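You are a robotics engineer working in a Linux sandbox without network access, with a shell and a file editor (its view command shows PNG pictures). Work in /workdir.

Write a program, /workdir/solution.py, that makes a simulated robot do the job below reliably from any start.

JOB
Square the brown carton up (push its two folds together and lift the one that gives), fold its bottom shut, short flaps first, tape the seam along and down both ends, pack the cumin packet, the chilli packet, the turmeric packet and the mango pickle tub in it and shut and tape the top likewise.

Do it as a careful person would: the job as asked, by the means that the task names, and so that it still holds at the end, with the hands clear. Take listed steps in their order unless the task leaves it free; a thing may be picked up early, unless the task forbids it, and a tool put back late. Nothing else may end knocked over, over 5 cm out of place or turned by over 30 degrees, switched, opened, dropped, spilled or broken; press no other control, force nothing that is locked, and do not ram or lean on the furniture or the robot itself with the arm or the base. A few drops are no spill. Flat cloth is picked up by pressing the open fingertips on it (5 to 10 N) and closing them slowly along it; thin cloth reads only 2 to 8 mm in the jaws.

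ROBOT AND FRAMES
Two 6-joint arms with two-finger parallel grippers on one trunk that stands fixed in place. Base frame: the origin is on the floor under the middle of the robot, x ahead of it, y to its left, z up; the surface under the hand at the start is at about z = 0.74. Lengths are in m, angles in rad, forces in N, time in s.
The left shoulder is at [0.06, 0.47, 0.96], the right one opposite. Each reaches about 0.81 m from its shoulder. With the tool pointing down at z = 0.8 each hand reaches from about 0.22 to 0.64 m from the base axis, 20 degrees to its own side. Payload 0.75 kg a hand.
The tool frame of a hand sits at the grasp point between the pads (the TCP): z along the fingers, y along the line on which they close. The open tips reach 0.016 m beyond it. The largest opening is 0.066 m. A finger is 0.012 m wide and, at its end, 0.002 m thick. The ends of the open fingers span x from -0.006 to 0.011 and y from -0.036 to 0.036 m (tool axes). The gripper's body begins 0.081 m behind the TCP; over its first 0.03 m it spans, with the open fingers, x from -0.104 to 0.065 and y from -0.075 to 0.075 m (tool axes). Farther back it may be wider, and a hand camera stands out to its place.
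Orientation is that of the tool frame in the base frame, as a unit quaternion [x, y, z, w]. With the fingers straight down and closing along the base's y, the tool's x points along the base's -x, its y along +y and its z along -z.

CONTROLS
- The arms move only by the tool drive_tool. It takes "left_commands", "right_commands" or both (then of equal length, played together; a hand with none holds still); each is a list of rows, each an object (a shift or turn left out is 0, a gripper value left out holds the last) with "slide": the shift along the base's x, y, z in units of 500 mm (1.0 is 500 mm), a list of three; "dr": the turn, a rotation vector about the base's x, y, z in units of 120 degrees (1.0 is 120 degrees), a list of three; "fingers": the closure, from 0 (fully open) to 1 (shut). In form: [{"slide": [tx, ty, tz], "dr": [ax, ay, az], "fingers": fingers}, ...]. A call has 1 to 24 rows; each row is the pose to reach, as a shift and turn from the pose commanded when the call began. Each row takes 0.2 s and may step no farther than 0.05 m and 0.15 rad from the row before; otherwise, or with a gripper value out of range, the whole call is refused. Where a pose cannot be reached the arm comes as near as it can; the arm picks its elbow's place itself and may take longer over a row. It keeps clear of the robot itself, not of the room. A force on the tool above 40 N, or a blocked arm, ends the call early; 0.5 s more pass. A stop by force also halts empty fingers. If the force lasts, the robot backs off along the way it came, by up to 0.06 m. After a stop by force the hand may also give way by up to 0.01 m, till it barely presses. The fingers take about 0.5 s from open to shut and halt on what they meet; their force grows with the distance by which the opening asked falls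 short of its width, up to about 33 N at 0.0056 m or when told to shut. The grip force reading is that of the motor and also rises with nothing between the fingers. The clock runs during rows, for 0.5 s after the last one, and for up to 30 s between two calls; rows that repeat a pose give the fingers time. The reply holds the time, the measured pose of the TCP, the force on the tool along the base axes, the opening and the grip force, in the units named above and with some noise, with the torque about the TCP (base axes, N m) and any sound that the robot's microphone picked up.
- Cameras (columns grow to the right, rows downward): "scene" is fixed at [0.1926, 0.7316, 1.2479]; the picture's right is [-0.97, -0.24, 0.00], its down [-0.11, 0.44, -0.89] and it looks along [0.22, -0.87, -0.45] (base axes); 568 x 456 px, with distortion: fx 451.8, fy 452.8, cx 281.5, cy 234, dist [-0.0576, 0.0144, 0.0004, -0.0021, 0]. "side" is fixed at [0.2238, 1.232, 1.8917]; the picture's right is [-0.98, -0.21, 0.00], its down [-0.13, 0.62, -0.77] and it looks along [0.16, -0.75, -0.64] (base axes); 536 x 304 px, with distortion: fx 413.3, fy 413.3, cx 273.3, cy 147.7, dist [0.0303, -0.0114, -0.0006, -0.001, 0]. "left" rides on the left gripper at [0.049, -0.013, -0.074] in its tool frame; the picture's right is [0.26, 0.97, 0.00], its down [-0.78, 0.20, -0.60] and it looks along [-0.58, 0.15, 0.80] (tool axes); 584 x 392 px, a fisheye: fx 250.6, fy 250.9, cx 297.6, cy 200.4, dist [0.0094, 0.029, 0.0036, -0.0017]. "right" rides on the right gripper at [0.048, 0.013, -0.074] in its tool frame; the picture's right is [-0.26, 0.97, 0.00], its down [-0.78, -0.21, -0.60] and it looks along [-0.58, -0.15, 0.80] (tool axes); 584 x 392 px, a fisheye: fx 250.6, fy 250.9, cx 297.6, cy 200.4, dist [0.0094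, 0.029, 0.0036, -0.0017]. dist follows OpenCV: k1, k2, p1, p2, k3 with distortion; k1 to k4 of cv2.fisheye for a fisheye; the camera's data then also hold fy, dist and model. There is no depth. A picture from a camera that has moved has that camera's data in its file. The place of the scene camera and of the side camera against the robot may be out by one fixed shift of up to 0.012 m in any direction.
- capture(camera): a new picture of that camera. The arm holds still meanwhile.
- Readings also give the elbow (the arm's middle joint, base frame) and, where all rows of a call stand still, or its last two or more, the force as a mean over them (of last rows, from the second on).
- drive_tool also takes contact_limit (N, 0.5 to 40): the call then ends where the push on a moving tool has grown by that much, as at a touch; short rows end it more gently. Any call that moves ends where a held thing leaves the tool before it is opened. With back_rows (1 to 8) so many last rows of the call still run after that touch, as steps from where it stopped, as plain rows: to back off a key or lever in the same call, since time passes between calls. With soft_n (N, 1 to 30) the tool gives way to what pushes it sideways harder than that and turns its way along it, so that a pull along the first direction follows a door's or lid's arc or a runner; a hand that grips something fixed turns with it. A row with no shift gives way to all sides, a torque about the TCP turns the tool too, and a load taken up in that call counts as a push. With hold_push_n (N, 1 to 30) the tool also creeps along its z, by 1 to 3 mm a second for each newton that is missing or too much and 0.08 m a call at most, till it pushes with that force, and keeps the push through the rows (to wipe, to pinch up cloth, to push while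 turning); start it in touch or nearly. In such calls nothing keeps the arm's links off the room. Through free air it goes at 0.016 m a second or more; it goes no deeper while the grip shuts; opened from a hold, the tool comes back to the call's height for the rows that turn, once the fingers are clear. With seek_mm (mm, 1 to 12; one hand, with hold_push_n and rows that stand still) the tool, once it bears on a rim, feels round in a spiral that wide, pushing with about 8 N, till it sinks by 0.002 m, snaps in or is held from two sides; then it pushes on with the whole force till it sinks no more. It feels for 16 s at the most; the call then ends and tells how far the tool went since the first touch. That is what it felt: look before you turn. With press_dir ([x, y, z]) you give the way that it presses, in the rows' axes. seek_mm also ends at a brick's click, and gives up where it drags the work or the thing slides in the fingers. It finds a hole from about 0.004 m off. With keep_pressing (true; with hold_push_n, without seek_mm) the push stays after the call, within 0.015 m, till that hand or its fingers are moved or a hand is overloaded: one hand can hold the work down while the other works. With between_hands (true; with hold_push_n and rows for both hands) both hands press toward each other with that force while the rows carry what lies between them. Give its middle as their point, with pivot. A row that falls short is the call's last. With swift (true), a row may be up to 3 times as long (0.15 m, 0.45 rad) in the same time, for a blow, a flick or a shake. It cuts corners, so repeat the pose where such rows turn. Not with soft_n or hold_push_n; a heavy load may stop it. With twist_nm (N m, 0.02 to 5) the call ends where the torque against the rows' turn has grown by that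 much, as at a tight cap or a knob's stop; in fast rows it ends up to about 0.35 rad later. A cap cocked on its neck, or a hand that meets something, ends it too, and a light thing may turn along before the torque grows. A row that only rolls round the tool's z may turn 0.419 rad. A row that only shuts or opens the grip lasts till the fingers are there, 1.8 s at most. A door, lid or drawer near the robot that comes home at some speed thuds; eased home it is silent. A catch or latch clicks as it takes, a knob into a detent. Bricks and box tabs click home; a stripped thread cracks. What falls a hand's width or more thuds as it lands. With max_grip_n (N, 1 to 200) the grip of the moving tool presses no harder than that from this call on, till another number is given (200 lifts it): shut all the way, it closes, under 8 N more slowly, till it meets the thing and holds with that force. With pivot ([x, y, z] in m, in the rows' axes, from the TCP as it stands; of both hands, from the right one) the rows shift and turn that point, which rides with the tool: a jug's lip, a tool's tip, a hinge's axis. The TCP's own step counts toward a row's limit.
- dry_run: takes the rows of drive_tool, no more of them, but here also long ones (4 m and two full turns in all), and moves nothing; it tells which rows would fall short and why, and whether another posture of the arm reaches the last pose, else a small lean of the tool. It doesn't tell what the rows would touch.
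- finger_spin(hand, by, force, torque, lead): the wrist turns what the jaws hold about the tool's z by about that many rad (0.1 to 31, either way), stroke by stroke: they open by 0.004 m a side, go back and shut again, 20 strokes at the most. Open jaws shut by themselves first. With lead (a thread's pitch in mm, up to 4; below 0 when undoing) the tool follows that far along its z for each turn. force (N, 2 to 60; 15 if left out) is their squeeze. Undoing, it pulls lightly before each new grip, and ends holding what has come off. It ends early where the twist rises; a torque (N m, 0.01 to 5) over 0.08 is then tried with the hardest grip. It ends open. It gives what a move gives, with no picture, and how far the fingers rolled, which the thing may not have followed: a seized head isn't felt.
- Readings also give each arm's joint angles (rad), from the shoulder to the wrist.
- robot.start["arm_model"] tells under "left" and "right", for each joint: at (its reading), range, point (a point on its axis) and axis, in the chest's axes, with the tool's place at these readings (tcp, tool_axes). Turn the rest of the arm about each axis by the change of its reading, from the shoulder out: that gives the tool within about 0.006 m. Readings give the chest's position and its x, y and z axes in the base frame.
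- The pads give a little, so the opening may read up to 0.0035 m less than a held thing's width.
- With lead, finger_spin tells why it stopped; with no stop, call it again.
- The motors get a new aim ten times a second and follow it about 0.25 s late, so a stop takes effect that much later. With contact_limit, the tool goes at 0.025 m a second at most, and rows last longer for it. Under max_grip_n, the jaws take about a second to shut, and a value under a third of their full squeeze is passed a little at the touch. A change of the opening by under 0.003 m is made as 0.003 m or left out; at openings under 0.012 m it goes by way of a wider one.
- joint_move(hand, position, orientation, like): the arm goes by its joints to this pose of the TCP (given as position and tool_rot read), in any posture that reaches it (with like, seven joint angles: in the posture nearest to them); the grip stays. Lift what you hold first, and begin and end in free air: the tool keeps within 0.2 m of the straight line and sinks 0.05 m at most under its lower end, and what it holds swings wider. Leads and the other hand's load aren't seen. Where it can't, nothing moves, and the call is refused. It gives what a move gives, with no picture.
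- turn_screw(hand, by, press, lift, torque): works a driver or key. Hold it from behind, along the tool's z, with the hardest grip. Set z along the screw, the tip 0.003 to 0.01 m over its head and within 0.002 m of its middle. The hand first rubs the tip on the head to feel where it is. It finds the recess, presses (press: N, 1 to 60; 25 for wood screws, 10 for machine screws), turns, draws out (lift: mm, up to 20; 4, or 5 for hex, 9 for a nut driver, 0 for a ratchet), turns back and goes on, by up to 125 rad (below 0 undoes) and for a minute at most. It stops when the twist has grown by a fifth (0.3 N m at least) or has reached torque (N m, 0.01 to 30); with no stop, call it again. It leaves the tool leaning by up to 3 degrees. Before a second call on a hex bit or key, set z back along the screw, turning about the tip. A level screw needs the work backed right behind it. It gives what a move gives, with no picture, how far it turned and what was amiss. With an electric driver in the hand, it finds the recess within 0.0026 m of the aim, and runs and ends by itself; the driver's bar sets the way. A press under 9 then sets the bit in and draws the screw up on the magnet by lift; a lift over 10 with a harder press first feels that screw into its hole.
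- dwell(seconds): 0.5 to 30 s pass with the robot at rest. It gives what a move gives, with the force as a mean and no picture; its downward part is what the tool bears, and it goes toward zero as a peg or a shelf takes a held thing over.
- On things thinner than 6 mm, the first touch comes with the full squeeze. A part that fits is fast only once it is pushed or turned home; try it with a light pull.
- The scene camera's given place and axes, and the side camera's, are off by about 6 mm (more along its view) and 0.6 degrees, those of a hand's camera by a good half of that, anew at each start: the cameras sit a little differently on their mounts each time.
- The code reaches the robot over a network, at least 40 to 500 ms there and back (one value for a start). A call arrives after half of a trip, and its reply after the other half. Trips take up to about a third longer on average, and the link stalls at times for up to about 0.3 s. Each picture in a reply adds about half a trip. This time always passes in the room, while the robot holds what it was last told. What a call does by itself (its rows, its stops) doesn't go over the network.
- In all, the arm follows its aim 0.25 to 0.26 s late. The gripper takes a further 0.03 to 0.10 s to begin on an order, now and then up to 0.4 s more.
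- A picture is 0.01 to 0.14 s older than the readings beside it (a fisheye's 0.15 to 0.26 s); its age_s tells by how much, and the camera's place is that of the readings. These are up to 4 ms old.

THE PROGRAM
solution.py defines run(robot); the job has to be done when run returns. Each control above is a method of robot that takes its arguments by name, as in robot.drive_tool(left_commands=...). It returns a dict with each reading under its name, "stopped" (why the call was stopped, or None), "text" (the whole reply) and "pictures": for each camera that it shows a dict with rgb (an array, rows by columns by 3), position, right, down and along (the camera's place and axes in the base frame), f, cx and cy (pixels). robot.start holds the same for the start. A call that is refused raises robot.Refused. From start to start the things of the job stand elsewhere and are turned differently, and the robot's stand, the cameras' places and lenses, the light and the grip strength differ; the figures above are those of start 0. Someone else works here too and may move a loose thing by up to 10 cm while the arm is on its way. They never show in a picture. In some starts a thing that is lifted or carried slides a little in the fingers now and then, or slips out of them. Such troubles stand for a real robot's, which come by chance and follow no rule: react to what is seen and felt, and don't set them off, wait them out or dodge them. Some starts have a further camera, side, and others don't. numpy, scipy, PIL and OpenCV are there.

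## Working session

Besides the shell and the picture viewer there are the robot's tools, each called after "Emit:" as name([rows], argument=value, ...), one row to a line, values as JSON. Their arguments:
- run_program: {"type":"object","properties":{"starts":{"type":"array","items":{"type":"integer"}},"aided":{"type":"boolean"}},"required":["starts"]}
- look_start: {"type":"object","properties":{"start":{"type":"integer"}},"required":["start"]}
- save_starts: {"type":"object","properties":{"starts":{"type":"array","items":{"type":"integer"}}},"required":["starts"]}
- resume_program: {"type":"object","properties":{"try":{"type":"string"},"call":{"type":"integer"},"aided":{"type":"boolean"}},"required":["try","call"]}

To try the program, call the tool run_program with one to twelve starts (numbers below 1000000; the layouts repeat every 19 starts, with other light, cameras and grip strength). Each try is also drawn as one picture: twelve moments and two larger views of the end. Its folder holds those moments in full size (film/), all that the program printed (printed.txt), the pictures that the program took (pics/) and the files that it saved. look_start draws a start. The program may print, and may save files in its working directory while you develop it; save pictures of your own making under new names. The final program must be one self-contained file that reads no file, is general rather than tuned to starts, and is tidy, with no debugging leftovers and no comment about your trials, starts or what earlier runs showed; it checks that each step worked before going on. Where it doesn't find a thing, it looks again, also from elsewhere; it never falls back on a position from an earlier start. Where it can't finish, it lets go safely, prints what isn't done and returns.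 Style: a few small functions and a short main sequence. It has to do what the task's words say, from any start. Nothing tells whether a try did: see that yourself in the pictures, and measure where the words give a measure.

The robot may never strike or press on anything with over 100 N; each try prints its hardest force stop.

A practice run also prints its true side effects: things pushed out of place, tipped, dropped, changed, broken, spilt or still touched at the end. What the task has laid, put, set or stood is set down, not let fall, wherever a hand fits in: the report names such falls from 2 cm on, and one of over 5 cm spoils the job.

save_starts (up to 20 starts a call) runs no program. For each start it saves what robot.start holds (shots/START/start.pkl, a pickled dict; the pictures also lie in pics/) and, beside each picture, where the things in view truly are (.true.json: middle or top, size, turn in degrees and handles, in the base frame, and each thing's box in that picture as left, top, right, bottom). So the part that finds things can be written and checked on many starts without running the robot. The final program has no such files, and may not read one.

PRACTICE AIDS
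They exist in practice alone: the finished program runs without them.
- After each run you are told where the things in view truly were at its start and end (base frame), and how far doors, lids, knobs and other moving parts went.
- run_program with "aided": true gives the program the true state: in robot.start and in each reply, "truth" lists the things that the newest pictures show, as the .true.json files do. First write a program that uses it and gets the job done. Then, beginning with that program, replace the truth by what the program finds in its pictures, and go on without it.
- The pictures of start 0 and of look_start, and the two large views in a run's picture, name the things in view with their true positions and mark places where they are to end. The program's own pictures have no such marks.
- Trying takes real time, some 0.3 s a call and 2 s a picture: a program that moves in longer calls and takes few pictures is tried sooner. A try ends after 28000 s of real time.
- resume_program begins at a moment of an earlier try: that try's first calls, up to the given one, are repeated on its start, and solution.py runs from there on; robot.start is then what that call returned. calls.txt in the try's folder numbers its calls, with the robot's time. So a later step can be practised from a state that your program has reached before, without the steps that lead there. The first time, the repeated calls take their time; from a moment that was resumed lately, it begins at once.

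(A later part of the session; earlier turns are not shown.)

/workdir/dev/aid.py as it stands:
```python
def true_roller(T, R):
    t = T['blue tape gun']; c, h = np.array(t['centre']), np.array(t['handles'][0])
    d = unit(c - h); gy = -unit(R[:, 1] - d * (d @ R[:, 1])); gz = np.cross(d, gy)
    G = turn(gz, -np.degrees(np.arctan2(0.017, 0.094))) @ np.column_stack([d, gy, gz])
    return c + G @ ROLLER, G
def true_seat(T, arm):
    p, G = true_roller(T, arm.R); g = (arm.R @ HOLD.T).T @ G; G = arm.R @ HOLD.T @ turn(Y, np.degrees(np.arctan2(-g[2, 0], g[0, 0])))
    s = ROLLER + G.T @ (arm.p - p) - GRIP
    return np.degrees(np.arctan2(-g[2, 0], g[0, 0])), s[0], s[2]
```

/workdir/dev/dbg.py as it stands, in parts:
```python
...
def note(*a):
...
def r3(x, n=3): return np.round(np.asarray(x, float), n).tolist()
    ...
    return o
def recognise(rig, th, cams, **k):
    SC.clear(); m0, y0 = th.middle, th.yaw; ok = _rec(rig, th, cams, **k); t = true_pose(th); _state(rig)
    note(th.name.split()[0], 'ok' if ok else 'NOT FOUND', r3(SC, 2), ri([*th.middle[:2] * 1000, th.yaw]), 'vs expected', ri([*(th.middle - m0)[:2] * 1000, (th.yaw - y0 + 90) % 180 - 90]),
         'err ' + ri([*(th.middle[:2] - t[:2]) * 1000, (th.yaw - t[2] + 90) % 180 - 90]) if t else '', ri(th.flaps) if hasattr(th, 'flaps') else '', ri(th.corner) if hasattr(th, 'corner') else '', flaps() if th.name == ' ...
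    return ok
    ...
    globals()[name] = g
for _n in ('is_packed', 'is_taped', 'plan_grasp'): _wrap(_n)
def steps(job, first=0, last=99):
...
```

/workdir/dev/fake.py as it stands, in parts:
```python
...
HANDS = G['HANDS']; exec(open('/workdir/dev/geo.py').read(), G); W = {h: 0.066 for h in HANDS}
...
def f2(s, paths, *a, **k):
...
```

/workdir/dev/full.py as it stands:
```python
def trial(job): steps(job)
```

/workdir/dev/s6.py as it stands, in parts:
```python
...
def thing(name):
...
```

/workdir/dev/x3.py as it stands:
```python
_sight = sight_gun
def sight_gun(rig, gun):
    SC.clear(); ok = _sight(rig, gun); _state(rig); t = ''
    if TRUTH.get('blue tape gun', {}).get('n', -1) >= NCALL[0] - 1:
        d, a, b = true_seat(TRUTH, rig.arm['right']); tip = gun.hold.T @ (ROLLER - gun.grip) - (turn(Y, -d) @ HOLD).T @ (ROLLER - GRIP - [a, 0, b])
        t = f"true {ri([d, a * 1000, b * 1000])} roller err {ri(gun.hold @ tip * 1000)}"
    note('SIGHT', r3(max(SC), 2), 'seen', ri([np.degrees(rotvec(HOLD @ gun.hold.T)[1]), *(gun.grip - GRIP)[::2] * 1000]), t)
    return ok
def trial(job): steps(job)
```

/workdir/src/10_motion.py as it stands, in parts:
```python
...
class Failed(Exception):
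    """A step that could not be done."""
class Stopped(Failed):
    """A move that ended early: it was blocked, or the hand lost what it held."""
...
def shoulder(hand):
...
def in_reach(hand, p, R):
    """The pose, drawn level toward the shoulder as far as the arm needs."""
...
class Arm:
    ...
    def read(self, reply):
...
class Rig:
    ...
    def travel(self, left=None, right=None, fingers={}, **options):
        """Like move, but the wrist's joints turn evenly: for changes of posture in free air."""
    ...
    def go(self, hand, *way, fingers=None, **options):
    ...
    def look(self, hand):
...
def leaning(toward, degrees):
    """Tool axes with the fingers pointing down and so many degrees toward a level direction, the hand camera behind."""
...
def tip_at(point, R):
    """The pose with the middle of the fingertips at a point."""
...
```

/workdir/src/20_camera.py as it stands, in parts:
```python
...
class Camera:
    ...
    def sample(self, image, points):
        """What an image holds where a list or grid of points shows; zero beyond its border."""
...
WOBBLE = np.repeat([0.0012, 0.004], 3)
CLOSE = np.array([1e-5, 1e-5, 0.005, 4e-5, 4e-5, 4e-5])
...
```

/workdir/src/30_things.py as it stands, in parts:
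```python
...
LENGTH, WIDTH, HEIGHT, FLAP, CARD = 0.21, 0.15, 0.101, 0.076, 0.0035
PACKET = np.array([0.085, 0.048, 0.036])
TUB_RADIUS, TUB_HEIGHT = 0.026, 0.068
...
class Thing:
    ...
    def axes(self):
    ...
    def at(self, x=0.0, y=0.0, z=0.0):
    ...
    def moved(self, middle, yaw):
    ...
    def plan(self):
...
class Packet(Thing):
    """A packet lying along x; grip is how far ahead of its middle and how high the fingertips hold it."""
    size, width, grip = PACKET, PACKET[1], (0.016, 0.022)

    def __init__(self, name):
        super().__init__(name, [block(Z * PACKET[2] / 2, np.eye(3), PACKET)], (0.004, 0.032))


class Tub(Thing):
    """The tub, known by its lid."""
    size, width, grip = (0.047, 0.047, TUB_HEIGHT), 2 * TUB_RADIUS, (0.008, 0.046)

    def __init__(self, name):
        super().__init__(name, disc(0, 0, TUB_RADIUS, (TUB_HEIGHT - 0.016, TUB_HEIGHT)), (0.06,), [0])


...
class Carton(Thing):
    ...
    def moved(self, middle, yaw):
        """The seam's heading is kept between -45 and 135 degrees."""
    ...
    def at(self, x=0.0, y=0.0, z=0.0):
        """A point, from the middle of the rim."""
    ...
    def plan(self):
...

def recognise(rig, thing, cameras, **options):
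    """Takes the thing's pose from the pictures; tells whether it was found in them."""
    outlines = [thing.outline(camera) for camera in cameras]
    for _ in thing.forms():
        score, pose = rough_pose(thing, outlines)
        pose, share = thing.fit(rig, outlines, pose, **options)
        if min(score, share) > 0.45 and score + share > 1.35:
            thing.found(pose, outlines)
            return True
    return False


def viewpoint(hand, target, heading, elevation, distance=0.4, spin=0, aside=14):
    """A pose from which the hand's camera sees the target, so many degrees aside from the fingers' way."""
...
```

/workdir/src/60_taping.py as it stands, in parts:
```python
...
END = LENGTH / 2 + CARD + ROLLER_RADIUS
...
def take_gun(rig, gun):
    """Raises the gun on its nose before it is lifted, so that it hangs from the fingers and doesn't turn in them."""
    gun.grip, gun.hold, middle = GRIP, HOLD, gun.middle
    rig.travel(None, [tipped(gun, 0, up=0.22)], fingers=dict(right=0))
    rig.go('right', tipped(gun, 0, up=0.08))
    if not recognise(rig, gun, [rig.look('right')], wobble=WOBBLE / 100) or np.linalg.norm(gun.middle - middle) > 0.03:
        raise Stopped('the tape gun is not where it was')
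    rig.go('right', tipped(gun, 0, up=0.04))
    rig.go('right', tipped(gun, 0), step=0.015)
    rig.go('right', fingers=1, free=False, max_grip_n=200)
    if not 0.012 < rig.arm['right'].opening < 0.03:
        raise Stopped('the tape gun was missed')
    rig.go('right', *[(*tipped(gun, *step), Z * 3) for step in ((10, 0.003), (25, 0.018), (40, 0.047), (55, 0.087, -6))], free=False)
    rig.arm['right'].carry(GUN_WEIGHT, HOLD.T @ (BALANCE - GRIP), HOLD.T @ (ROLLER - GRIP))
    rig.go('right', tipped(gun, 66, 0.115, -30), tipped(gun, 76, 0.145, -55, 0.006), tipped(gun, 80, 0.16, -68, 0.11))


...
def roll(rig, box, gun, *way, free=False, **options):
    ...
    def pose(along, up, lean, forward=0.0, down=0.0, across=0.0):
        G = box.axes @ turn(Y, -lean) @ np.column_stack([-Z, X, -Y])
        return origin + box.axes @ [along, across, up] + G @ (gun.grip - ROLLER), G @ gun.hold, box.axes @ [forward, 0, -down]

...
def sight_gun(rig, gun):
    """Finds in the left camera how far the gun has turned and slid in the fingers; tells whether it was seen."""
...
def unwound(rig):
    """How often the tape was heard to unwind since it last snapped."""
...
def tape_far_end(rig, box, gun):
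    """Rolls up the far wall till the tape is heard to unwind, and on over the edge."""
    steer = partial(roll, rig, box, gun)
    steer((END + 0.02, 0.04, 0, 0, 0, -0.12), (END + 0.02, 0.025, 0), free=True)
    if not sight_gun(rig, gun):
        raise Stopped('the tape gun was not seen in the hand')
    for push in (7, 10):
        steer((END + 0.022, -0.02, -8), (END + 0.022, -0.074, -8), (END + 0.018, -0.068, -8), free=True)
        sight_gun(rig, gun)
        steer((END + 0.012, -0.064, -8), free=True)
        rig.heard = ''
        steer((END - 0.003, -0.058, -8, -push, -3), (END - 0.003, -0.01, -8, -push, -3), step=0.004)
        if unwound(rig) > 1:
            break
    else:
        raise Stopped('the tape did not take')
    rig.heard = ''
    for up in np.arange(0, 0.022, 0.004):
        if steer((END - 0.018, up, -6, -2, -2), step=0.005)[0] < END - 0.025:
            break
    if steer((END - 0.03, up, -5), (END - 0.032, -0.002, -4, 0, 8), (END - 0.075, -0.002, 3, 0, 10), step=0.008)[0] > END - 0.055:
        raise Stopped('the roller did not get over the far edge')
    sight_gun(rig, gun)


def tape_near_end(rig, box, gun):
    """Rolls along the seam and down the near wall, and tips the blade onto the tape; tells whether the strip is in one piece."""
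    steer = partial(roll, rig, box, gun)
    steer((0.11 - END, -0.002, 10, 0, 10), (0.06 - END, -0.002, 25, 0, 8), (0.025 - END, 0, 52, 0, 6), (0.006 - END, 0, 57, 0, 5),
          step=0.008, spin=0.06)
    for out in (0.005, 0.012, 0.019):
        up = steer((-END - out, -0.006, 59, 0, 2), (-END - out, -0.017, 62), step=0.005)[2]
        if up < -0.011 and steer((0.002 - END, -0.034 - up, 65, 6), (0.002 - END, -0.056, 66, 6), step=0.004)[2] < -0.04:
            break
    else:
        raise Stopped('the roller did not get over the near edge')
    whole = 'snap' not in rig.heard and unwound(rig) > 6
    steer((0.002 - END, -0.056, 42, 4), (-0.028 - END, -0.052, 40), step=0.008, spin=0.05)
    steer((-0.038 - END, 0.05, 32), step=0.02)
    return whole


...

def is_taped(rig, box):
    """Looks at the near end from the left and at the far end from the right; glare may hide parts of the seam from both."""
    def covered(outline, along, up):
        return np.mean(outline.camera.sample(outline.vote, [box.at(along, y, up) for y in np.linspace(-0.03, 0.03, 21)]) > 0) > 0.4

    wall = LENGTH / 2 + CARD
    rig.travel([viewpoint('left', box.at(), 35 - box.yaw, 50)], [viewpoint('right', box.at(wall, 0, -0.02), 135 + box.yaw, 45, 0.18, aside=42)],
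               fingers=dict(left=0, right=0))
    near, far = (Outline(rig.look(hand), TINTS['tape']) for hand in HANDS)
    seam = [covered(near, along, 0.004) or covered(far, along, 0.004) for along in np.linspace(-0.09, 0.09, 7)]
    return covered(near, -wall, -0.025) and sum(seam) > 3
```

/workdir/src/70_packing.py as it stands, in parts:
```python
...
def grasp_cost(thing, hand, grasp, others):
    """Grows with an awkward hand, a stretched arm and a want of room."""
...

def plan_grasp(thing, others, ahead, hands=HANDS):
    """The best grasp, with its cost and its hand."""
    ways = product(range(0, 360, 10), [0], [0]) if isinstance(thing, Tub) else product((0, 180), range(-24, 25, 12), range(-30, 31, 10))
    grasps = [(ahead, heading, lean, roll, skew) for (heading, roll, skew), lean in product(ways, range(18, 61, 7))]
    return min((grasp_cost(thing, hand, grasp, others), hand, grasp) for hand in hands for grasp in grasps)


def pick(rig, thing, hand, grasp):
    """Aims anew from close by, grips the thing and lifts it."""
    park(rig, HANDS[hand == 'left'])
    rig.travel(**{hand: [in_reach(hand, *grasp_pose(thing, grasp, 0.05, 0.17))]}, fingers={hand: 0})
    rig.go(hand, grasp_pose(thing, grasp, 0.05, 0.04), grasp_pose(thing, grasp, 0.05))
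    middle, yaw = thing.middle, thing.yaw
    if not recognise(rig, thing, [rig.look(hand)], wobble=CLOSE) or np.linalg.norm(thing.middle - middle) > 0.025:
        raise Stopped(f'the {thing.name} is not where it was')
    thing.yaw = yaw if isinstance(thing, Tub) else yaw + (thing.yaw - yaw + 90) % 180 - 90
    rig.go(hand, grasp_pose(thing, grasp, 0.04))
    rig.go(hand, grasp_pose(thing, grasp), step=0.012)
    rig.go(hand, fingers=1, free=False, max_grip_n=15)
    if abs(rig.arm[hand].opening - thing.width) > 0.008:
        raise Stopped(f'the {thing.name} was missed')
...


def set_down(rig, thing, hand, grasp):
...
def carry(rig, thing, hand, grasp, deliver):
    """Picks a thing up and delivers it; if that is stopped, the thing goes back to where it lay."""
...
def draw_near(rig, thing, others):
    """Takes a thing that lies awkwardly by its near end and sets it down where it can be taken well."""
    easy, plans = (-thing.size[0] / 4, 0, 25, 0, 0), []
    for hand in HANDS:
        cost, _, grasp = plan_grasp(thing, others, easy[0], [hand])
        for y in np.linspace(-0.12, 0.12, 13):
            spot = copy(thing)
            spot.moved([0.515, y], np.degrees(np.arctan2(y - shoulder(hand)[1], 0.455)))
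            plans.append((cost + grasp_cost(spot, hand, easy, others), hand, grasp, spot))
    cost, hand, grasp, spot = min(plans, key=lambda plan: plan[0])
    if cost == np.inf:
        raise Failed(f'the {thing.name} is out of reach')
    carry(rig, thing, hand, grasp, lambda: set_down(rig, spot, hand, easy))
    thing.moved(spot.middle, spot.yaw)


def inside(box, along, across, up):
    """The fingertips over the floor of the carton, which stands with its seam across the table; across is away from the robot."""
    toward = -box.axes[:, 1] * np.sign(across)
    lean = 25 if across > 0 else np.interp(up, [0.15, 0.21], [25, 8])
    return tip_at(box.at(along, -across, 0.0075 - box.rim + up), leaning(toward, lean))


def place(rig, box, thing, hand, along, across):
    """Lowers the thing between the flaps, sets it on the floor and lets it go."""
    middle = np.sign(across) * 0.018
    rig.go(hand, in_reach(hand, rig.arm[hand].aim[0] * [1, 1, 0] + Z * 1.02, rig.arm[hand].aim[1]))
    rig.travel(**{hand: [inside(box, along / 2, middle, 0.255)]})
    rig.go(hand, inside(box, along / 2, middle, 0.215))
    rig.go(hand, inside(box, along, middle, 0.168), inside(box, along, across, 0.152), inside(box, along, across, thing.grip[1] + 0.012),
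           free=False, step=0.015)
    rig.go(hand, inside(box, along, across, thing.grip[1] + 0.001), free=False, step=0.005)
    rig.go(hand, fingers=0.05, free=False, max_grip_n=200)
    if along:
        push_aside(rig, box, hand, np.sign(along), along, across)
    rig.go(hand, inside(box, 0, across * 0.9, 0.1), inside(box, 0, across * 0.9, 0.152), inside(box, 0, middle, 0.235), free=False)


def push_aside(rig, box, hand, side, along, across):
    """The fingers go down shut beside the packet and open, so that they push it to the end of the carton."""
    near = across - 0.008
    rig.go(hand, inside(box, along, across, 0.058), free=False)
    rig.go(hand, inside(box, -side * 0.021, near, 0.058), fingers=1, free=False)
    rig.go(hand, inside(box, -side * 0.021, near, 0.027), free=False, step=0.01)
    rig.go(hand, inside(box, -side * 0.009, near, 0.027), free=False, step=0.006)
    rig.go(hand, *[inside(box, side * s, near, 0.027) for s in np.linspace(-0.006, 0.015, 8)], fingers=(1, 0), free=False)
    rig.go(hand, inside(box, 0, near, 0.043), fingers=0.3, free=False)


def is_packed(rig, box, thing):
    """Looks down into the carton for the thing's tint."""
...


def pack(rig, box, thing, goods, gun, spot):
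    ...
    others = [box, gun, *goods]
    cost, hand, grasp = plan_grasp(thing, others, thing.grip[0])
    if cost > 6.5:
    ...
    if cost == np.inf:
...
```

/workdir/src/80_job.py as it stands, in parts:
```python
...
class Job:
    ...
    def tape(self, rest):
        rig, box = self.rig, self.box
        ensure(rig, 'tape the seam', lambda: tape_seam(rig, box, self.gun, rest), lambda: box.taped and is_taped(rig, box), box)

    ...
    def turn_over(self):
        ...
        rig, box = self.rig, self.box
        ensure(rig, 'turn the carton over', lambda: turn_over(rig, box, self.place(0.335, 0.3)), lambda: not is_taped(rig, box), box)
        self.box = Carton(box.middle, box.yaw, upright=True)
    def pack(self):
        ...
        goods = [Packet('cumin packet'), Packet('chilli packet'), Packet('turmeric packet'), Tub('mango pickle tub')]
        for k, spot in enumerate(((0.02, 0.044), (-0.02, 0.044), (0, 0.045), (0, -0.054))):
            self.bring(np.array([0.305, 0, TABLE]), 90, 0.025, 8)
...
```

View /workdir/start0/pics/000_side.png

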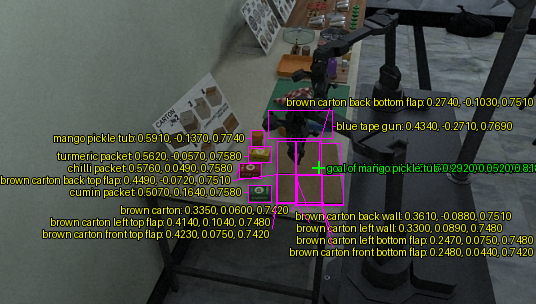

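```bash
cd /workdir; cp -r src tmp/src_061; python3 - <<'E'
import re
def sub(f, a, b):
    s=open('src/'+f).read(); assert s.count(a)==1,(f,a,s.count(a)); open('src/'+f,'w').write(s.replace(a,b))
s=open('src/60_taping.py').read()
s=s[:s.index('def is_taped')]+'''def tape_shows(camera, box, along, up):
    """How much warmer the carton's middle looks than the bare card on both sides of it."""
    spots = [[box.at(along, y + d, up) for d in np.linspace(-0.008, 0.008, 9)] for y in (-0.052, 0, 0.052)]
    return np.median(camera.sample(camera.tint[..., 0], spots), 1) @ [-0.5, 1, -0.5]


def seam_is_taped(rig, box):
    rig.travel([viewpoint('left', box.at(), 35 - box.yaw, 50)], fingers=dict(left=0))
    camera = rig.look('left')
    return sum(tape_shows(camera, box, along, 0.004) > 0.3 for along in np.linspace(-0.09, 0.09, 7)) > 4


def ends_are_taped(rig, box):
    """On the walls the tape mirrors the table and looks only a little warmer than the card."""
    wall = LENGTH / 2 + CARD
    rig.travel([viewpoint('left', box.at(-wall, 0, -0.02), 30 - box.yaw, 40, 0.2, aside=42)],
               [viewpoint('right', box.at(wall, 0, -0.02), 135 + box.yaw, 45, 0.18, aside=42)], fingers=dict(left=0, right=0))
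    cameras = {-wall: rig.look('left'), wall: rig.look('right')}
    return all(max(tape_shows(camera, box, along, up) for up in (-0.015, -0.025)) > 0.05 for along, camera in cameras.items())


'''
open('src/60_taping.py','w').write(s)
sub('60_taping.py', "return origin + box.axes @ [along, across, up] + G", "return origin + box.axes @ [along, across + forward / 1000, up] + G")
sub('60_taping.py', '''    steer((END + 0.02, 0.04, 0, 0, 0, -0.12), (END + 0.02, 0.025, 0), free=True)
    if not sight_gun(rig, gun):
        raise Stopped('the tape gun was not seen in the hand')
    for push in (7, 10):
        steer((END + 0.022, -0.02, -8), (END + 0.022, -0.074, -8), (END + 0.018, -0.068, -8), free=True)
        sight_gun(rig, gun)
        steer((END + 0.012, -0.064, -8), free=True)
        rig.heard = ''
        steer((END - 0.003, -0.058, -8, -push, -3), (END - 0.003, -0.01, -8, -push, -3), step=0.004)
        if unwound(rig) > 1:
            break
''','''    steer((END + 0.02, 0.04, 0, 0, 0, -0.12))
    for push in (7, 10):
        steer((END + 0.02, 0.025, 0), free=True)
        if not sight_gun(rig, gun):
            raise Stopped('the tape gun was not seen in the hand')
        steer((END + 0.022, -0.02, -8), (END + 0.022, -0.074, -8), (END + 0.018, -0.068, -8), free=True)
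        steer((END + 0.012, -0.064, -8), free=True)
        rig.heard = ''
        steer((END - 0.003, -0.058, -8, -push, -3), (END - 0.003, -0.02, -8, -push, -3), step=0.004)
        if unwound(rig):
            break
        steer((END + 0.02, -0.02, -8))
''')
sub('60_taping.py', '''    rig.heard = ''
    for up in np.arange(0, 0.022, 0.004):''','''    steer((END - 0.005, -0.01, -8, -4, -3), step=0.004)
    for up in np.arange(0, 0.022, 0.004):''')
sub('60_taping.py', '''        up = steer((-END - out, -0.006, 59, 0, 2), (-END - out, -0.017, 62), step=0.005)[2]
        if up < -0.011 and steer((0.002 - END, -0.034 - up, 65, 6), (0.002 - END, -0.056, 66, 6), step=0.004)[2] < -0.04:
''','''        low = -0.04 - steer((-END - out, -0.006, 59, 0, 2), (-END - out, -0.02, 62), step=0.005)[2]
        if steer((-END - out, low, 63), (0.002 - END, low - 0.004, 65, 6), (0.002 - END, -0.056, 66, 6), step=0.004)[2] < -0.04:
''')
sub('60_taping.py', "whole = 'snap' not in rig.heard and unwound(rig) > 6", "whole = 'snap' not in rig.heard and unwound(rig) > 7")
sub('80_job.py', "lambda: box.taped and is_taped(rig, box), box)", "\n               lambda: box.taped and seam_is_taped(rig, box) and ends_are_taped(rig, box), box)")
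sub('80_job.py', "rest), \n", "rest),\n")
sub('80_job.py', "not is_taped(rig, box)", "not seam_is_taped(rig, box)")
# close look
sub('30_things.py', '''def recognise(rig, thing, cameras, **options):''','''def recognise(rig, thing, cameras, enough=1.35, **options):''')
sub('30_things.py', "if min(score, share) > 0.45 and score + share > 1.35:", "if min(score, share) > enough / 3 and score + share > enough:")
sub('60_taping.py', "[rig.look('right')], wobble=WOBBLE / 100)", "[rig.look('right')], 1.1, wobble=WOBBLE / 100)")
sub('70_packing.py', "[rig.look(hand)], wobble=CLOSE)", "[rig.look(hand)], 1.1, wobble=CLOSE)")
E
grep -n "set_down\|plan_grasp\|inside(" src/70_packing.py | wc -l; grep -h "plan_grasp" runs/061*/note.txt | sed -E 's/np.float64//g' | cut -c1-100 | head -60
```

```text
19
#215 plan_grasp ((3.8766720300551887), 'left', (0.016, 180, 39, 0, 20))
#245 plan_grasp ((6.852540928197233), 'left', (0.016, 0, 39, -12, -20))
#245 plan_grasp ((5.329619511247181), 'left', ((-0.02125), 0, 32, -12, -10))
#245 plan_grasp ((47.8718192103169), 'right', ((-0.02125), 0, 39, 24, 10))
#262 plan_grasp ((0.04737056533094774), 'left', (0.016, 180, 25, 0, 0))
#292 plan_grasp ((3.267073358132715), 'right', (0.016, 0, 32, -12, 0))
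#316 plan_grasp ((0.3639495745761766), 'right', (0.008, 30, 32, 0, 0))
#217 plan_grasp ((8.867104122490035), 'left', (0.016, 0, 39, -12, -30))
#217 plan_grasp ((6.046356991169346), 'left', ((-0.02125), 0, 32, -12, -20))
#217 plan_grasp (inf, 'right', ((-0.02125), 0, 18, -24, -30))
#234 plan_grasp ((0.027287447829018666), 'left', (0.016, 180, 25, 0, 0))
#274 plan_grasp ((7.275900011243733), 'left', (0.016, 0, 39, -12, -20))
#274 plan_grasp ((3.2190959133761132), 'left', ((-0.02125), 0, 32, -12, -10))
#274 plan_grasp ((18.42497402107714), 'right', ((-0.02125), 0, 39, 12, 30))
#291 plan_grasp ((0.0281436712546784), 'left', (0.016, 180, 25, 0, 0))
#321 plan_grasp ((36.62717399418862), 'right', (0.016, 180, 46, 12, 30))
#321 plan_grasp (inf, 'left', ((-0.02125), 0, 18, -24, -30))
#321 plan_grasp ((15.662298731754582), 'right', ((-0.02125), 180, 39, 12, 30))
#338 plan_grasp ((2.1645593027530694), 'right', (0.016, 0, 25, 0, -20))
#353 plan_grasp ((2.033028815710939), 'right', (0.016, 0, 32, 0, -10))
#377 plan_grasp ((0.0021938778593730223), 'right', (0.008, 30, 25, 0, 0))
#223 plan_grasp ((4.514190082728906), 'left', (0.016, 0, 32, -12, -10))
#253 plan_grasp ((15.938442730838567), 'left', (0.016, 0, 46, -12, -20))
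#253 plan_grasp ((7.0430868218064395), 'left', ((-0.02125), 0, 39, -12, -20))
#253 plan_grasp (inf, 'right', ((-0.02125), 0, 18, -24, -30))
#270 plan_grasp ((0.006242112267212024), 'left', (0.016, 180, 25, 0, 0))
#300 plan_grasp ((35.480988724846114), 'right', (0.016, 0, 46, 24, -20))
#300 plan_grasp (inf, 'left', ((-0.02125), 0, 18, -24, -30))
#300 plan_grasp ((5.079598801860527), 'right', ((-0.02125), 0, 39, 12, -10))
#320 plan_grasp ((28.031155327377824), 'right', (0.016, 0, 46, 24, -10))
#320 plan_grasp (inf, 'left', ((-0.02125), 0, 18, -24, -30))
#320 plan_grasp ((4.26924075485939), 'right', ((-0.02125), 0, 39, 12, 0))
#337 plan_grasp ((0.01041001010921092), 'right', (0.016, 0, 25, 0, 0))
#361 plan_grasp ((0.9881477916063938), 'right', (0.008, 30, 32, 0, 0))
#217 plan_grasp ((0.7905813537825415), 'left', (0.016, 180, 25, 0, 10))
#247 plan_grasp ((6.682202539716698), 'left', (0.016, 0, 39, -12, -10))
#247 plan_grasp ((3.0517600870992245), 'left', ((-0.02125), 0, 32, -12, 0))
#247 plan_grasp ((20.41505758791673), 'right', ((-0.02125), 0, 39, 12, 20))
#264 plan_grasp ((0.004397697532005436), 'left', (0.016, 180, 25, 0, 0))
#294 plan_grasp ((7.737739576852584), 'right', (0.016, 0, 46, 0, 20))
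#294 plan_grasp ((47.076626150925726), 'left', ((-0.02125), 0, 46, -24, -30))
#294 plan_grasp ((3.0528673446256214), 'right', ((-0.02125), 0, 39, 0, 10))
#311 plan_grasp ((0.051328442817418385), 'right', (0.016, 0, 25, 0, 0))
#335 plan_grasp ((0.36916300157592846), 'right', (0.008, 20, 32, 0, 0))
#214 plan_grasp ((4.977721278870658), 'left', (0.016, 180, 32, 12, 20))
#254 plan_grasp ((7.1807338979952), 'left', (0.016, 0, 39, -12, -20))
#254 plan_grasp ((3.2511185501581594), 'left', ((-0.02125), 0, 32, -12, -10))
#254 plan_grasp ((24.000251884973128), 'right', ((-0.02125), 0, 39, 12, 10))
#271 plan_grasp ((0.03454296977467954), 'left', (0.016, 180, 25, 0, 0))
#301 plan_grasp ((4.742014350223566), 'right', (0.016, 0, 39, 12, 10))
#325 plan_grasp ((1.3693914974809447), 'right', (0.008, 30, 39, 0, 0))
#215 plan_grasp ((1.0192367711694763), 'left', (0.016, 0, 32, 0, -10))
#245 plan_grasp ((6.921583077159664), 'left', (0.016, 0, 39, -12, -20))
#245 plan_grasp ((3.208973075003602), 'left', ((-0.02125), 0, 32, -12, -10))
#245 plan_grasp ((30.475574327038707), 'right', ((-0.02125), 0, 39, 24, 10))
#262 plan_grasp ((0.3654842978698144), 'left', (0.016, 180, 25, 0, 0))
#292 plan_grasp ((18.373424630257933), 'right', (0.016, 0, 39, 12, 0))
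#292 plan_grasp ((31.900464090131862), 'left', ((-0.02125), 0, 39, -12, -30))
#292 plan_grasp ((4.144251903167903), 'right', ((-0.02125), 0, 32, 0, 20))
#309 plan_grasp ((19.085044642319787), 'right', (0.016, 0, 25, 0, 0))
```

```bash
cd /workdir; python3 - <<'E'
def sub(f, a, b):
    s=open('src/'+f).read(); assert s.count(a)==1,(f,a,s.count(a)); open('src/'+f,'w').write(s.replace(a,b))
sub('30_things.py', '''"""A packet lying along x; grip is how far ahead of its middle and how high the fingertips hold it."""
    size, width, grip = PACKET, PACKET[1], (0.016, 0.022)''', '''"""A packet lying along x; grip is how far ahead of its middle and how high the fingertips hold it, leans how they may lean."""
    size, width, grip, leans = PACKET, PACKET[1], (0.016, 0.022), (18, 25, 32, 39)''')
sub('30_things.py', "size, width, grip = (0.047, 0.047, TUB_HEIGHT), 2 * TUB_RADIUS, (0.008, 0.046)", "size, width, grip, leans = (0.047, 0.047, TUB_HEIGHT), 2 * TUB_RADIUS, (0.004, 0.046), (25,)")
sub('70_packing.py', "def plan_grasp(thing, others, ahead, hands=HANDS):", "def plan_grasp(thing, others, ahead, leans, hands=HANDS):")
sub('70_packing.py', "product(ways, range(18, 61, 7))]", "product(ways, leans)]")
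sub('70_packing.py', '''    easy, plans = (-thing.size[0] / 4, 0, 25, 0, 0), []
    for hand in HANDS:
        cost, _, grasp = plan_grasp(thing, others, easy[0], [hand])
        for y in np.linspace(-0.12, 0.12, 13):
            spot = copy(thing)
            spot.moved([0.515, y], np.degrees(np.arctan2(y - shoulder(hand)[1], 0.455)))
            plans.append((cost + grasp_cost(spot, hand, easy, others), hand, grasp, spot))
    cost, hand, grasp, spot = min(plans, key=lambda plan: plan[0])
    if cost == np.inf:
        raise Failed(f'the {thing.name} is out of reach')
    carry(rig, thing, hand, grasp, lambda: set_down(rig, spot, hand, easy))
''', '''    ahead, plans = (thing.width - thing.size[0]) / 2, []
    for hand in HANDS:
        cost, _, grasp = plan_grasp(thing, others, ahead, range(18, 61, 7), [hand])
        release, again = (ahead, 0, grasp[2], 0, 0), (thing.grip[0], 0, 25, 0, 0)
        for x, y in product((0.495, 0.515), np.linspace(-0.14, 0.14, 15)):
            spot = copy(thing)
            spot.moved([x, y], np.degrees(np.arctan2(y - shoulder(hand)[1], x - shoulder(hand)[0])))
            plans.append((cost + sum(grasp_cost(spot, hand, way, others) for way in (release, again)), hand, grasp, spot, release))
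    cost, hand, grasp, spot, release = min(plans, key=lambda plan: plan[0])
    if cost == np.inf:
        raise Failed(f'the {thing.name} is out of reach')
    carry(rig, thing, hand, grasp, lambda: set_down(rig, spot, hand, release))
''')
sub('70_packing.py', '''def inside(box, along, across, up):
    """The fingertips over the floor of the carton, which stands with its seam across the table; across is away from the robot."""
    toward = -box.axes[:, 1] * np.sign(across)
    lean = 25 if across > 0 else np.interp(up, [0.15, 0.21], [25, 8])
    return tip_at(box.at(along, -across, 0.0075 - box.rim + up), leaning(toward, lean))
''', '''def inside(box, hand, along, across, up):
    """The fingertips over the floor of the carton, which stands with its seam across the table; across is away from the robot."""
    toward = -box.axes[:, 1] * np.sign(across)
    lean = 25 if across > 0 else np.interp(up, [0.15, 0.21], [25, 8])
    return in_reach(hand, *tip_at(box.at(along, -across, 0.0075 - box.rim + up), leaning(toward, lean)))
''')
s=open('src/70_packing.py').read()
a=s.index('def place('); b=s.index('def is_packed')
s=s[:a]+'''def place(rig, box, thing, hand, along, across):
    """Lowers the thing between the flaps, sets it on the floor, slides a packet to the far wall and lets go."""
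    over, middle, height = partial(inside, box, hand), np.sign(across) * 0.018, thing.grip[1]
    rig.go(hand, in_reach(hand, rig.arm[hand].aim[0] * [1, 1, 0] + Z * 1.02, rig.arm[hand].aim[1]))
    rig.travel(**{hand: [over(along / 2, middle, 0.255)]})
    rig.go(hand, over(along / 2, middle, 0.215))
    rig.go(hand, over(along, middle, 0.168), over(along, across, 0.152), over(along, across, height + 0.012), free=False, step=0.015)
    rig.go(hand, over(along, across, height + 0.001), over(along, across + 0.01 * (across > 0), height + 0.001), free=False, step=0.005)
    rig.go(hand, fingers=0.05, free=False, max_grip_n=200)
    if along:
        push_aside(rig, hand, over, along, across)
    rig.go(hand, over(0, across * 0.9, 0.1), over(0, across * 0.9, 0.152), over(0, middle, 0.235), free=False)


def push_aside(rig, hand, over, along, across):
    """The fingers go down shut beside the packet and open, so that they push it to the end of the carton."""
    side, near = np.sign(along), across - 0.008
    rig.go(hand, over(along, across, 0.058), free=False)
    rig.go(hand, over(-side * 0.021, near, 0.058), fingers=1, free=False)
    rig.go(hand, over(-side * 0.021, near, 0.027), free=False, step=0.01)
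    rig.go(hand, over(-side * 0.009, near, 0.027), free=False, step=0.006)
    rig.go(hand, *[over(side * s, near, 0.027) for s in np.linspace(-0.006, 0.015, 8)], fingers=(1, 0), free=False)
    rig.go(hand, over(0, near, 0.043), fingers=0.3, free=False)


'''+s[b:]
s=s.replace("plan_grasp(thing, others, thing.grip[0])","plan_grasp(thing, others, thing.grip[0], thing.leans)")
open('src/70_packing.py','w').write(s)
sub('80_job.py', "(0, -0.054)", "(0, -0.058)")
E
sed -i "s/for _n in ('is_packed', 'is_taped', 'plan_grasp'): _wrap(_n)/for _n in ('is_packed', 'seam_is_taped', 'ends_are_taped', 'plan_grasp'): _wrap(_n)/" dev/dbg.py
cat dev/fake.py | head -70
```

```text
# offline dry run of solution.py on a layout, with perfect perception: checks joints and clearances.  fake.py START [v]
import sys, pickle, os, glob, json, numpy as np
os.chdir('/workdir/tmp')
src = open('/workdir/solution.py').read(); G = {}; exec(compile(src, 'solution.py', 'exec'), G)
from scipy.spatial.transform import Rotation
HANDS = G['HANDS']; exec(open('/workdir/dev/geo.py').read(), G); W = {h: 0.066 for h in HANDS}
S = int(sys.argv[1]); T = {}
for f in glob.glob(f'/workdir/shots/{S}/pics/*.true.json'): T.update({t['name'].replace('brown carton ', ''): t for t in json.load(open(f))['things']})
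T.setdefault('blue tape gun', dict(centre=[0.43, {7: -0.164, 8: -0.3, 13: -0.24, 14: -0.27, 17: -0.29}.get(S), 0.769], yaw=0))
class Fake:
    Refused = ValueError
    def __init__(s, start): s.start = start; s.o = dict(start); s.o.pop('truth', None); s.rig = None; s.pics = 0
    def out(s):
        for h, a in s.rig.arm.items():
            s.o[h + '_joint angles'] = np.insert(a.q, 2, 0)
            s.o[h + '_opening'] = {'pick': 0.05, 'take_gun': 0.02}.get(WHO[0], 0.02 if a.weight > 3 else W[h])
        return dict(s.o, stopped=None, text='heard: rip rip rip')
    def drive_tool(s, **k): s.o['time_s'] += 0.8 + 0.2 * len(k.get('left_commands') or k.get('right_commands')); return s.out()
    def dwell(s, seconds): s.o['time_s'] += seconds; return s.out()
    def capture(s, camera): s.pics += 1; s.o['time_s'] += 0.6; return dict(s.out(), pictures=s.start['pictures'])
F = Fake(pickle.load(open(f'/workdir/shots/{S}/start.pkl', 'rb'))); WHO = ['']
Rig, Arm = G['Rig'], G['Arm']; init = Rig.__init__; GOODS = {}
def ini(s, r): init(s, r); F.rig = s
Rig.__init__ = ini; Rig.look = lambda s, h: F.capture(h) and None
def rec(rig, th, cams, **k):
    if not hasattr(th, 'known') and not isinstance(th, G['Carton']):
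        th.known = 1
        if isinstance(th, G['LyingCarton']): t = T['inside']; y = t['yaw'] + 90; th.moved(np.array(t['top']) + G['turn'](G['Z'], y) @ G['X'] * 0.0447, y)
        else: t = T['blue tape gun' if th.name == 'tape gun' else th.name]; th.moved(np.array(t['centre']), t['yaw'] + 90 * ('packet' in th.name))
    return True
G['recognise'] = rec; G['Outline'] = lambda *a, **k: None; G['LyingCarton'].fit = lambda s, rig, o, pose, **k: (pose, 1)
def via(name):
    f = G[name]
    def g(*a):
        try: f(*a)
        except (AttributeError, G['Stopped']): pass
        return True
    G[name] = g
for n in ('is_packed', 'is_taped'): via(n)
_it = G['is_taped']; _c = [0]
def it2(*a): _it(*a); _c[0] += 1; return _c[0] != 2
G['is_taped'] = it2
_roll = G['roll']
def roll(*a, **k): return _roll(*a, **k) - [0.008, 0, 0]
G['roll'] = roll
G['sight_gun'] = lambda *a: True
def feel(rig, *hands): rig.move(**{h: [(rig.arm[h].aim[0] - G['Z'] * 0.011, None)] for h in hands}, free=False)
G['feel_down'] = feel
wu = G['wedge_under']
def wedge(rig, flat):
    try: wu(rig, flat)
    except G['Stopped']: rig.go('right', (rig.arm['right'].p - G['Y'] * 0.05, None))
G['wedge_under'] = wedge
Q = {h: [] for h in HANDS}; cmd = Arm.command
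def c2(s, *a):
    q0 = s.q; o = cmd(s, *a); Q[s.hand].append((s.q, np.abs(s.q - q0).max())); return o
Arm.command = c2
fol = Rig.follow
def f2(s, paths, *a, **k):
    fr = sys._getframe(1)
    while fr.f_code.co_name in ('move', 'go', 'travel', 'roll'): fr = fr.f_back
    WHO[0] = fr.f_code.co_name
    for h in Q: Q[h].clear()
    q0 = {h: s.arm[h].q for h in HANDS}
    for h, f in (a[0] if a else k.get('fingers', {})).items(): W[h] = 0.066 * (1 - np.min(f))
    fol(s, paths, *a, **k); line = f"#{G['NCALL'][0]} {F.o['time_s']:.0f}s"; bad = False
    for h in paths:
        q = np.array([x[0] for x in Q[h]]); m = min(G['joint_margin'](x) for x in q); d = max(x[1] for x in Q[h])
        b = q[:, 4].min(); w = max(np.linalg.norm(G['chain'](h, x)[3][3] - G['shoulder'](h)) for x in q)
        if m < 0.1 or d > 0.3 or b < 0.2 or w > 0.59 or len(sys.argv) > 2:
```

```bash
cd /workdir; sed -i "s/for n in ('is_packed', 'is_taped'): via(n)/for n in ('is_packed', 'seam_is_taped', 'ends_are_taped'): via(n)/; s/G\['is_taped'\]/G['seam_is_taped']/g; s/heard: rip rip rip/heard: rip rip rip rip/" dev/fake.py; ./mk.sh dev/full.py; (for s in 0 1 2 3 4 5 6 7 8 9; do echo "== $s"; timeout 250 python3 dev/fake.py $s 2>&1 | grep -v "^#.*\(survey\|fold_\|square\|wedge\)" | cut -c1-150 | tail -12; done > tmp/f1.txt &  for s in 10 11 12 13 14 15 16 17 18; do echo "== $s"; timeout 250 python3 dev/fake.py $s 2>&1 | grep -v "^#.*\(survey\|fold_\|square\|wedge\)" | cut -c1-150 | tail -12; done > tmp/f2.txt; wait); head -40 tmp/f1.txt; grep -c . tmp/f?.txt; grep -h "Failed\|Error\|EXC" tmp/f?.txt
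```

```text
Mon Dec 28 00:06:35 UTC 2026
== 0
square_up #37 95s [l 7 f2+/table]
square_up #38 96s [l 7 f2+/table]
square_up #39 98s [l 7 f2+/table]
square_up #40 101s [l 7 f2+/table]
square_up #41 102s [l 7 f2+/table]
roll_carton #51 128s [ro 4 motor/handle]
roll_carton #52 129s [ro 7 motor/handle]
===== 1 fold the bottom shut 144s
===== 2 tape the bottom 255s
EXC TypeError('rec() takes 3 positional arguments but 4 were given') ['steps', 'tape_bottom', 'tape', 'ensure', '<lambda>', 'tape_seam', 'take_gun']
TypeError('rec() takes 3 positional arguments but 4 were given')
end 271.40000000000003 calls 102 pics 37
== 1
square_up #38 95s [l 7 f2+/table]
square_up #39 97s [l 7 f2+/table]
square_up #40 100s [l 7 f2+/table]
square_up #41 101s [l 7 f2+/table]
roll_carton #51 127s [ro 4 motor/handle]
roll_carton #52 128s [ro 7 motor/handle]
roll_carton #57 138s [ro 11 d405/roll]
===== 1 fold the bottom shut 143s
===== 2 tape the bottom 255s
EXC TypeError('rec() takes 3 positional arguments but 4 were given') ['steps', 'tape_bottom', 'tape', 'ensure', '<lambda>', 'tape_seam', 'take_gun']
TypeError('rec() takes 3 positional arguments but 4 were given')
end 270.79999999999995 calls 102 pics 37
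== 2
square_up #38 96s [l 7 f2+/table]
square_up #39 98s [l 7 f2+/table]
square_up #40 100s [l 7 f2+/table]
square_up #41 101s [l 7 f2+/table]
roll_carton #51 127s [ro 4 motor/handle]
roll_carton #52 128s [ro 7 motor/handle]
roll_carton #57 138s [ro 11 d405/roll]
===== 1 fold the bottom shut 144s
===== 2 tape the bottom 256s
EXC TypeError('rec() takes 3 positional arguments but 4 were given') ['steps', 'tape_bottom', 'tape', 'ensure', '<lambda>', 'tape_seam', 'take_gun']
TypeError('rec() takes 3 positional arguments but 4 were given')
end 271.0 calls 102 pics 37
== 3
tmp/f1.txt:130
tmp/f2.txt:117
tmp/f4.txt:29
tmp/f6.txt:26
tmp/f7.txt:26
tmp/f8.txt:29
EXC TypeError('rec() takes 3 positional arguments but 4 were given') ['steps', 'tape_bottom', 'tape', 'ensure', '<lambda>', 'tape_seam', 'take_gun']
TypeError('rec() takes 3 positional arguments but 4 were given')
EXC TypeError('rec() takes 3 positional arguments but 4 were given') ['steps', 'tape_bottom', 'tape', 'ensure', '<lambda>', 'tape_seam', 'take_gun']
TypeError('rec() takes 3 positional arguments but 4 were given')
EXC TypeError('rec() takes 3 positional arguments but 4 were given') ['steps', 'tape_bottom', 'tape', 'ensure', '<lambda>', 'tape_seam', 'take_gun']
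TypeError('rec() takes 3 positional arguments but 4 were given')
EXC TypeError('rec() takes 3 positional arguments but 4 were given') ['steps', 'tape_bottom', 'tape', 'ensure', '<lambda>', 'tape_seam', 'take_gun']
TypeError('rec() takes 3 positional arguments but 4 were given')
EXC TypeError('rec() takes 3 positional arguments but 4 were given') ['steps', 'tape_bottom', 'tape', 'ensure', '<lambda>', 'tape_seam', 'take_gun']
TypeError('rec() takes 3 positional arguments but 4 were given')
EXC TypeError('rec() takes 3 positional arguments but 4 were given') ['steps', 'tape_bottom', 'tape', 'ensure', '<lambda>', 'tape_seam', 'take_gun']
TypeError('rec() takes 3 positional arguments but 4 were given')
EXC TypeError('rec() takes 3 positional arguments but 4 were given') ['steps', 'tape_bottom', 'tape', 'ensure', '<lambda>', 'tape_seam', 'take_gun']
TypeError('rec() takes 3 positional arguments but 4 were given')
EXC TypeError('rec() takes 3 positional arguments but 4 were given') ['steps', 'tape_bottom', 'tape', 'ensure', '<lambda>', 'tape_seam', 'take_gun']
TypeError('rec() takes 3 positional arguments but 4 were given')
EXC TypeError('rec() takes 3 positional arguments but 4 were given') ['steps', 'tape_bottom', 'tape', 'ensure', '<lambda>', 'tape_seam', 'take_gun']
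TypeError('rec() takes 3 positional arguments but 4 were given')
EXC TypeError('rec() takes 3 positional arguments but 4 were given') ['steps', 'tape_bottom', 'tape', 'ensure', '<lambda>', 'tape_seam', 'take_gun']
TypeError('rec() takes 3 positional arguments but 4 were given')
EXC TypeError('rec() takes 3 positional arguments but 4 were given') ['steps', 'tape_bottom', 'tape', 'ensure', '<lambda>', 'tape_seam', 'take_gun']
TypeError('rec() takes 3 positional arguments but 4 were given')
EXC TypeError('rec() takes 3 positional arguments but 4 were given') ['steps', 'tape_bottom', 'tape', 'ensure', '<lambda>', 'tape_seam', 'take_gun']
TypeError('rec() takes 3 positional arguments but 4 were given')
EXC TypeError('rec() takes 3 positional arguments but 4 were given') ['steps', 'tape_bottom', 'tape', 'ensure', '<lambda>', 'tape_seam', 'take_gun']
TypeError('rec() takes 3 positional arguments but 4 were given')
EXC TypeError('rec() takes 3 positional arguments but 4 were given') ['steps', 'tape_bottom', 'tape', 'ensure', '<lambda>', 'tape_seam', 'take_gun']
TypeError('rec() takes 3 positional arguments but 4 were given')
EXC TypeError('rec() takes 3 positional arguments but 4 were given') ['steps', 'tape_bottom', 'tape', 'ensure', '<lambda>', 'tape_seam', 'take_gun']
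TypeError('rec() takes 3 positional arguments but 4 were given')
EXC TypeError('rec() takes 3 positional arguments but 4 were given') ['steps', 'tape_bottom', 'tape', 'ensure', '<lambda>', 'tape_seam', 'take_gun']
TypeError('rec() takes 3 positional arguments but 4 were given')
EXC TypeError('rec() takes 3 positional arguments but 4 were given') ['steps', 'tape_bottom', 'tape', 'ensure', '<lambda>', 'tape_seam', 'take_gun']
TypeError('rec() takes 3 positional arguments but 4 were given')
EXC TypeError('rec() takes 3 positional arguments but 4 were given') ['steps', 'tape_bottom', 'tape', 'ensure', '<lambda>', 'tape_seam', 'take_gun']
TypeError('rec() takes 3 positional arguments but 4 were given')
EXC TypeError('rec() takes 3 positional arguments but 4 were given') ['steps', 'tape_bottom', 'tape', 'ensure', '<lambda>', 'tape_seam', 'take_gun']
TypeError('rec() takes 3 positional arguments but 4 were given')
EXC TypeError("'NoneType' object is not subscriptable") ['steps', 'pack', 'ensure', '<lambda>', 'pack', 'g', 'plan_grasp', '<genexpr>', 'grasp_cost']
TypeError("'NoneType' object is not subscriptable")
```

```bash
cd /workdir; rm tmp/f[3-9].txt; sed -i "s/def rec(rig, th, cams, \*\*k)/def rec(rig, th, cams, *a, **k)/" dev/fake.py; sed -i "s/def recognise(rig, th, cams, \*\*k):/def recognise(rig, th, cams, *a, **k):/; s/ok = _rec(rig, th, cams, \*\*k)/ok = _rec(rig, th, cams, *a, **k)/" dev/dbg.py
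cat > fk.sh <<'E'
#!/bin/bash
cd /workdir; ./mk.sh dev/full.py
one() { for s in "$@"; do echo "== $s"; timeout 250 python3 dev/fake.py $s 2>&1 | sed -n '/===== 2/,$p' | grep -v "\(survey\|fold_\|roll_carton\|=====\)" | cut -c1-150; done; }
one 0 1 2 3 4 5 6 7 8 9 > tmp/f1.txt & one 10 11 12 13 14 15 16 17 18 > tmp/f2.txt; wait
grep -h "Failed\|Error\|EXC" tmp/f?.txt | cut -c1-200 | head
E
chmod +x fk.sh; ./fk.sh; sed -n 1,45p tmp/f1.txt
```

```text
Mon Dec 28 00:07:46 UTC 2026
== 0
pick #190 486s [lo 10 fore/box2]
pick #191 487s [lo 7 fore/box2]
end 860.8000000000017 calls 339 pics 90
== 1
pick #214 534s [ro 7 fore/box2]
pick #215 536s [ro 6 fore/box2]
pick #216 537s [ro 9 motor/box2]
pick #217 538s [ro 10 fore/box2]
end 862.2000000000014 calls 340 pics 90
== 2
end 857.2000000000016 calls 340 pics 90
== 3
pick #202 510s [lo 6 body/box2]
pick #203 512s [lo 10 body/box2]
end 915.8000000000021 calls 367 pics 96
== 4
pick #190 486s [lo 11 fore/box2]
pick #191 487s [lo 6 fore/box2]
end 830.6000000000016 calls 325 pics 87
== 5
end 864.4000000000017 calls 339 pics 90
== 6
end 858.6000000000014 calls 339 pics 90
== 7
set_down #252 612s r m0.52 d0.02 b0.18 w0.469 [0.7,0.7,1.6,0.0,0.2,0.0]
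set_down #253 613s r m0.52 d0.00 b0.18 w0.468 [0.7,0.7,1.6,0.0,0.2,0.0] [ro 11 f2-/roll]
end 882.4000000000018 calls 351 pics 93
== 8
pick #190 491s [ro 10 fore/box2]
pick #191 492s [ro 11 fore/box2]
end 868.4000000000019 calls 339 pics 90
== 9
end 890.600000000002 calls 354 pics 93
```

```bash
cd /workdir; cat >> dev/x3.py <<'E'
_ts = tape_shows; TS = []
def tape_shows(*a): o = _ts(*a); TS.append(o); return o
def _w(name):
    f = globals()[name]
    def g(*a): TS.clear(); o = f(*a); note('  contrast', r3(TS, 2)); return o
    globals()[name] = g
_w('seam_is_taped'); _w('ends_are_taped')
E
./mk.sh dev/x3.py
```

```text
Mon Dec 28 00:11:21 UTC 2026
```

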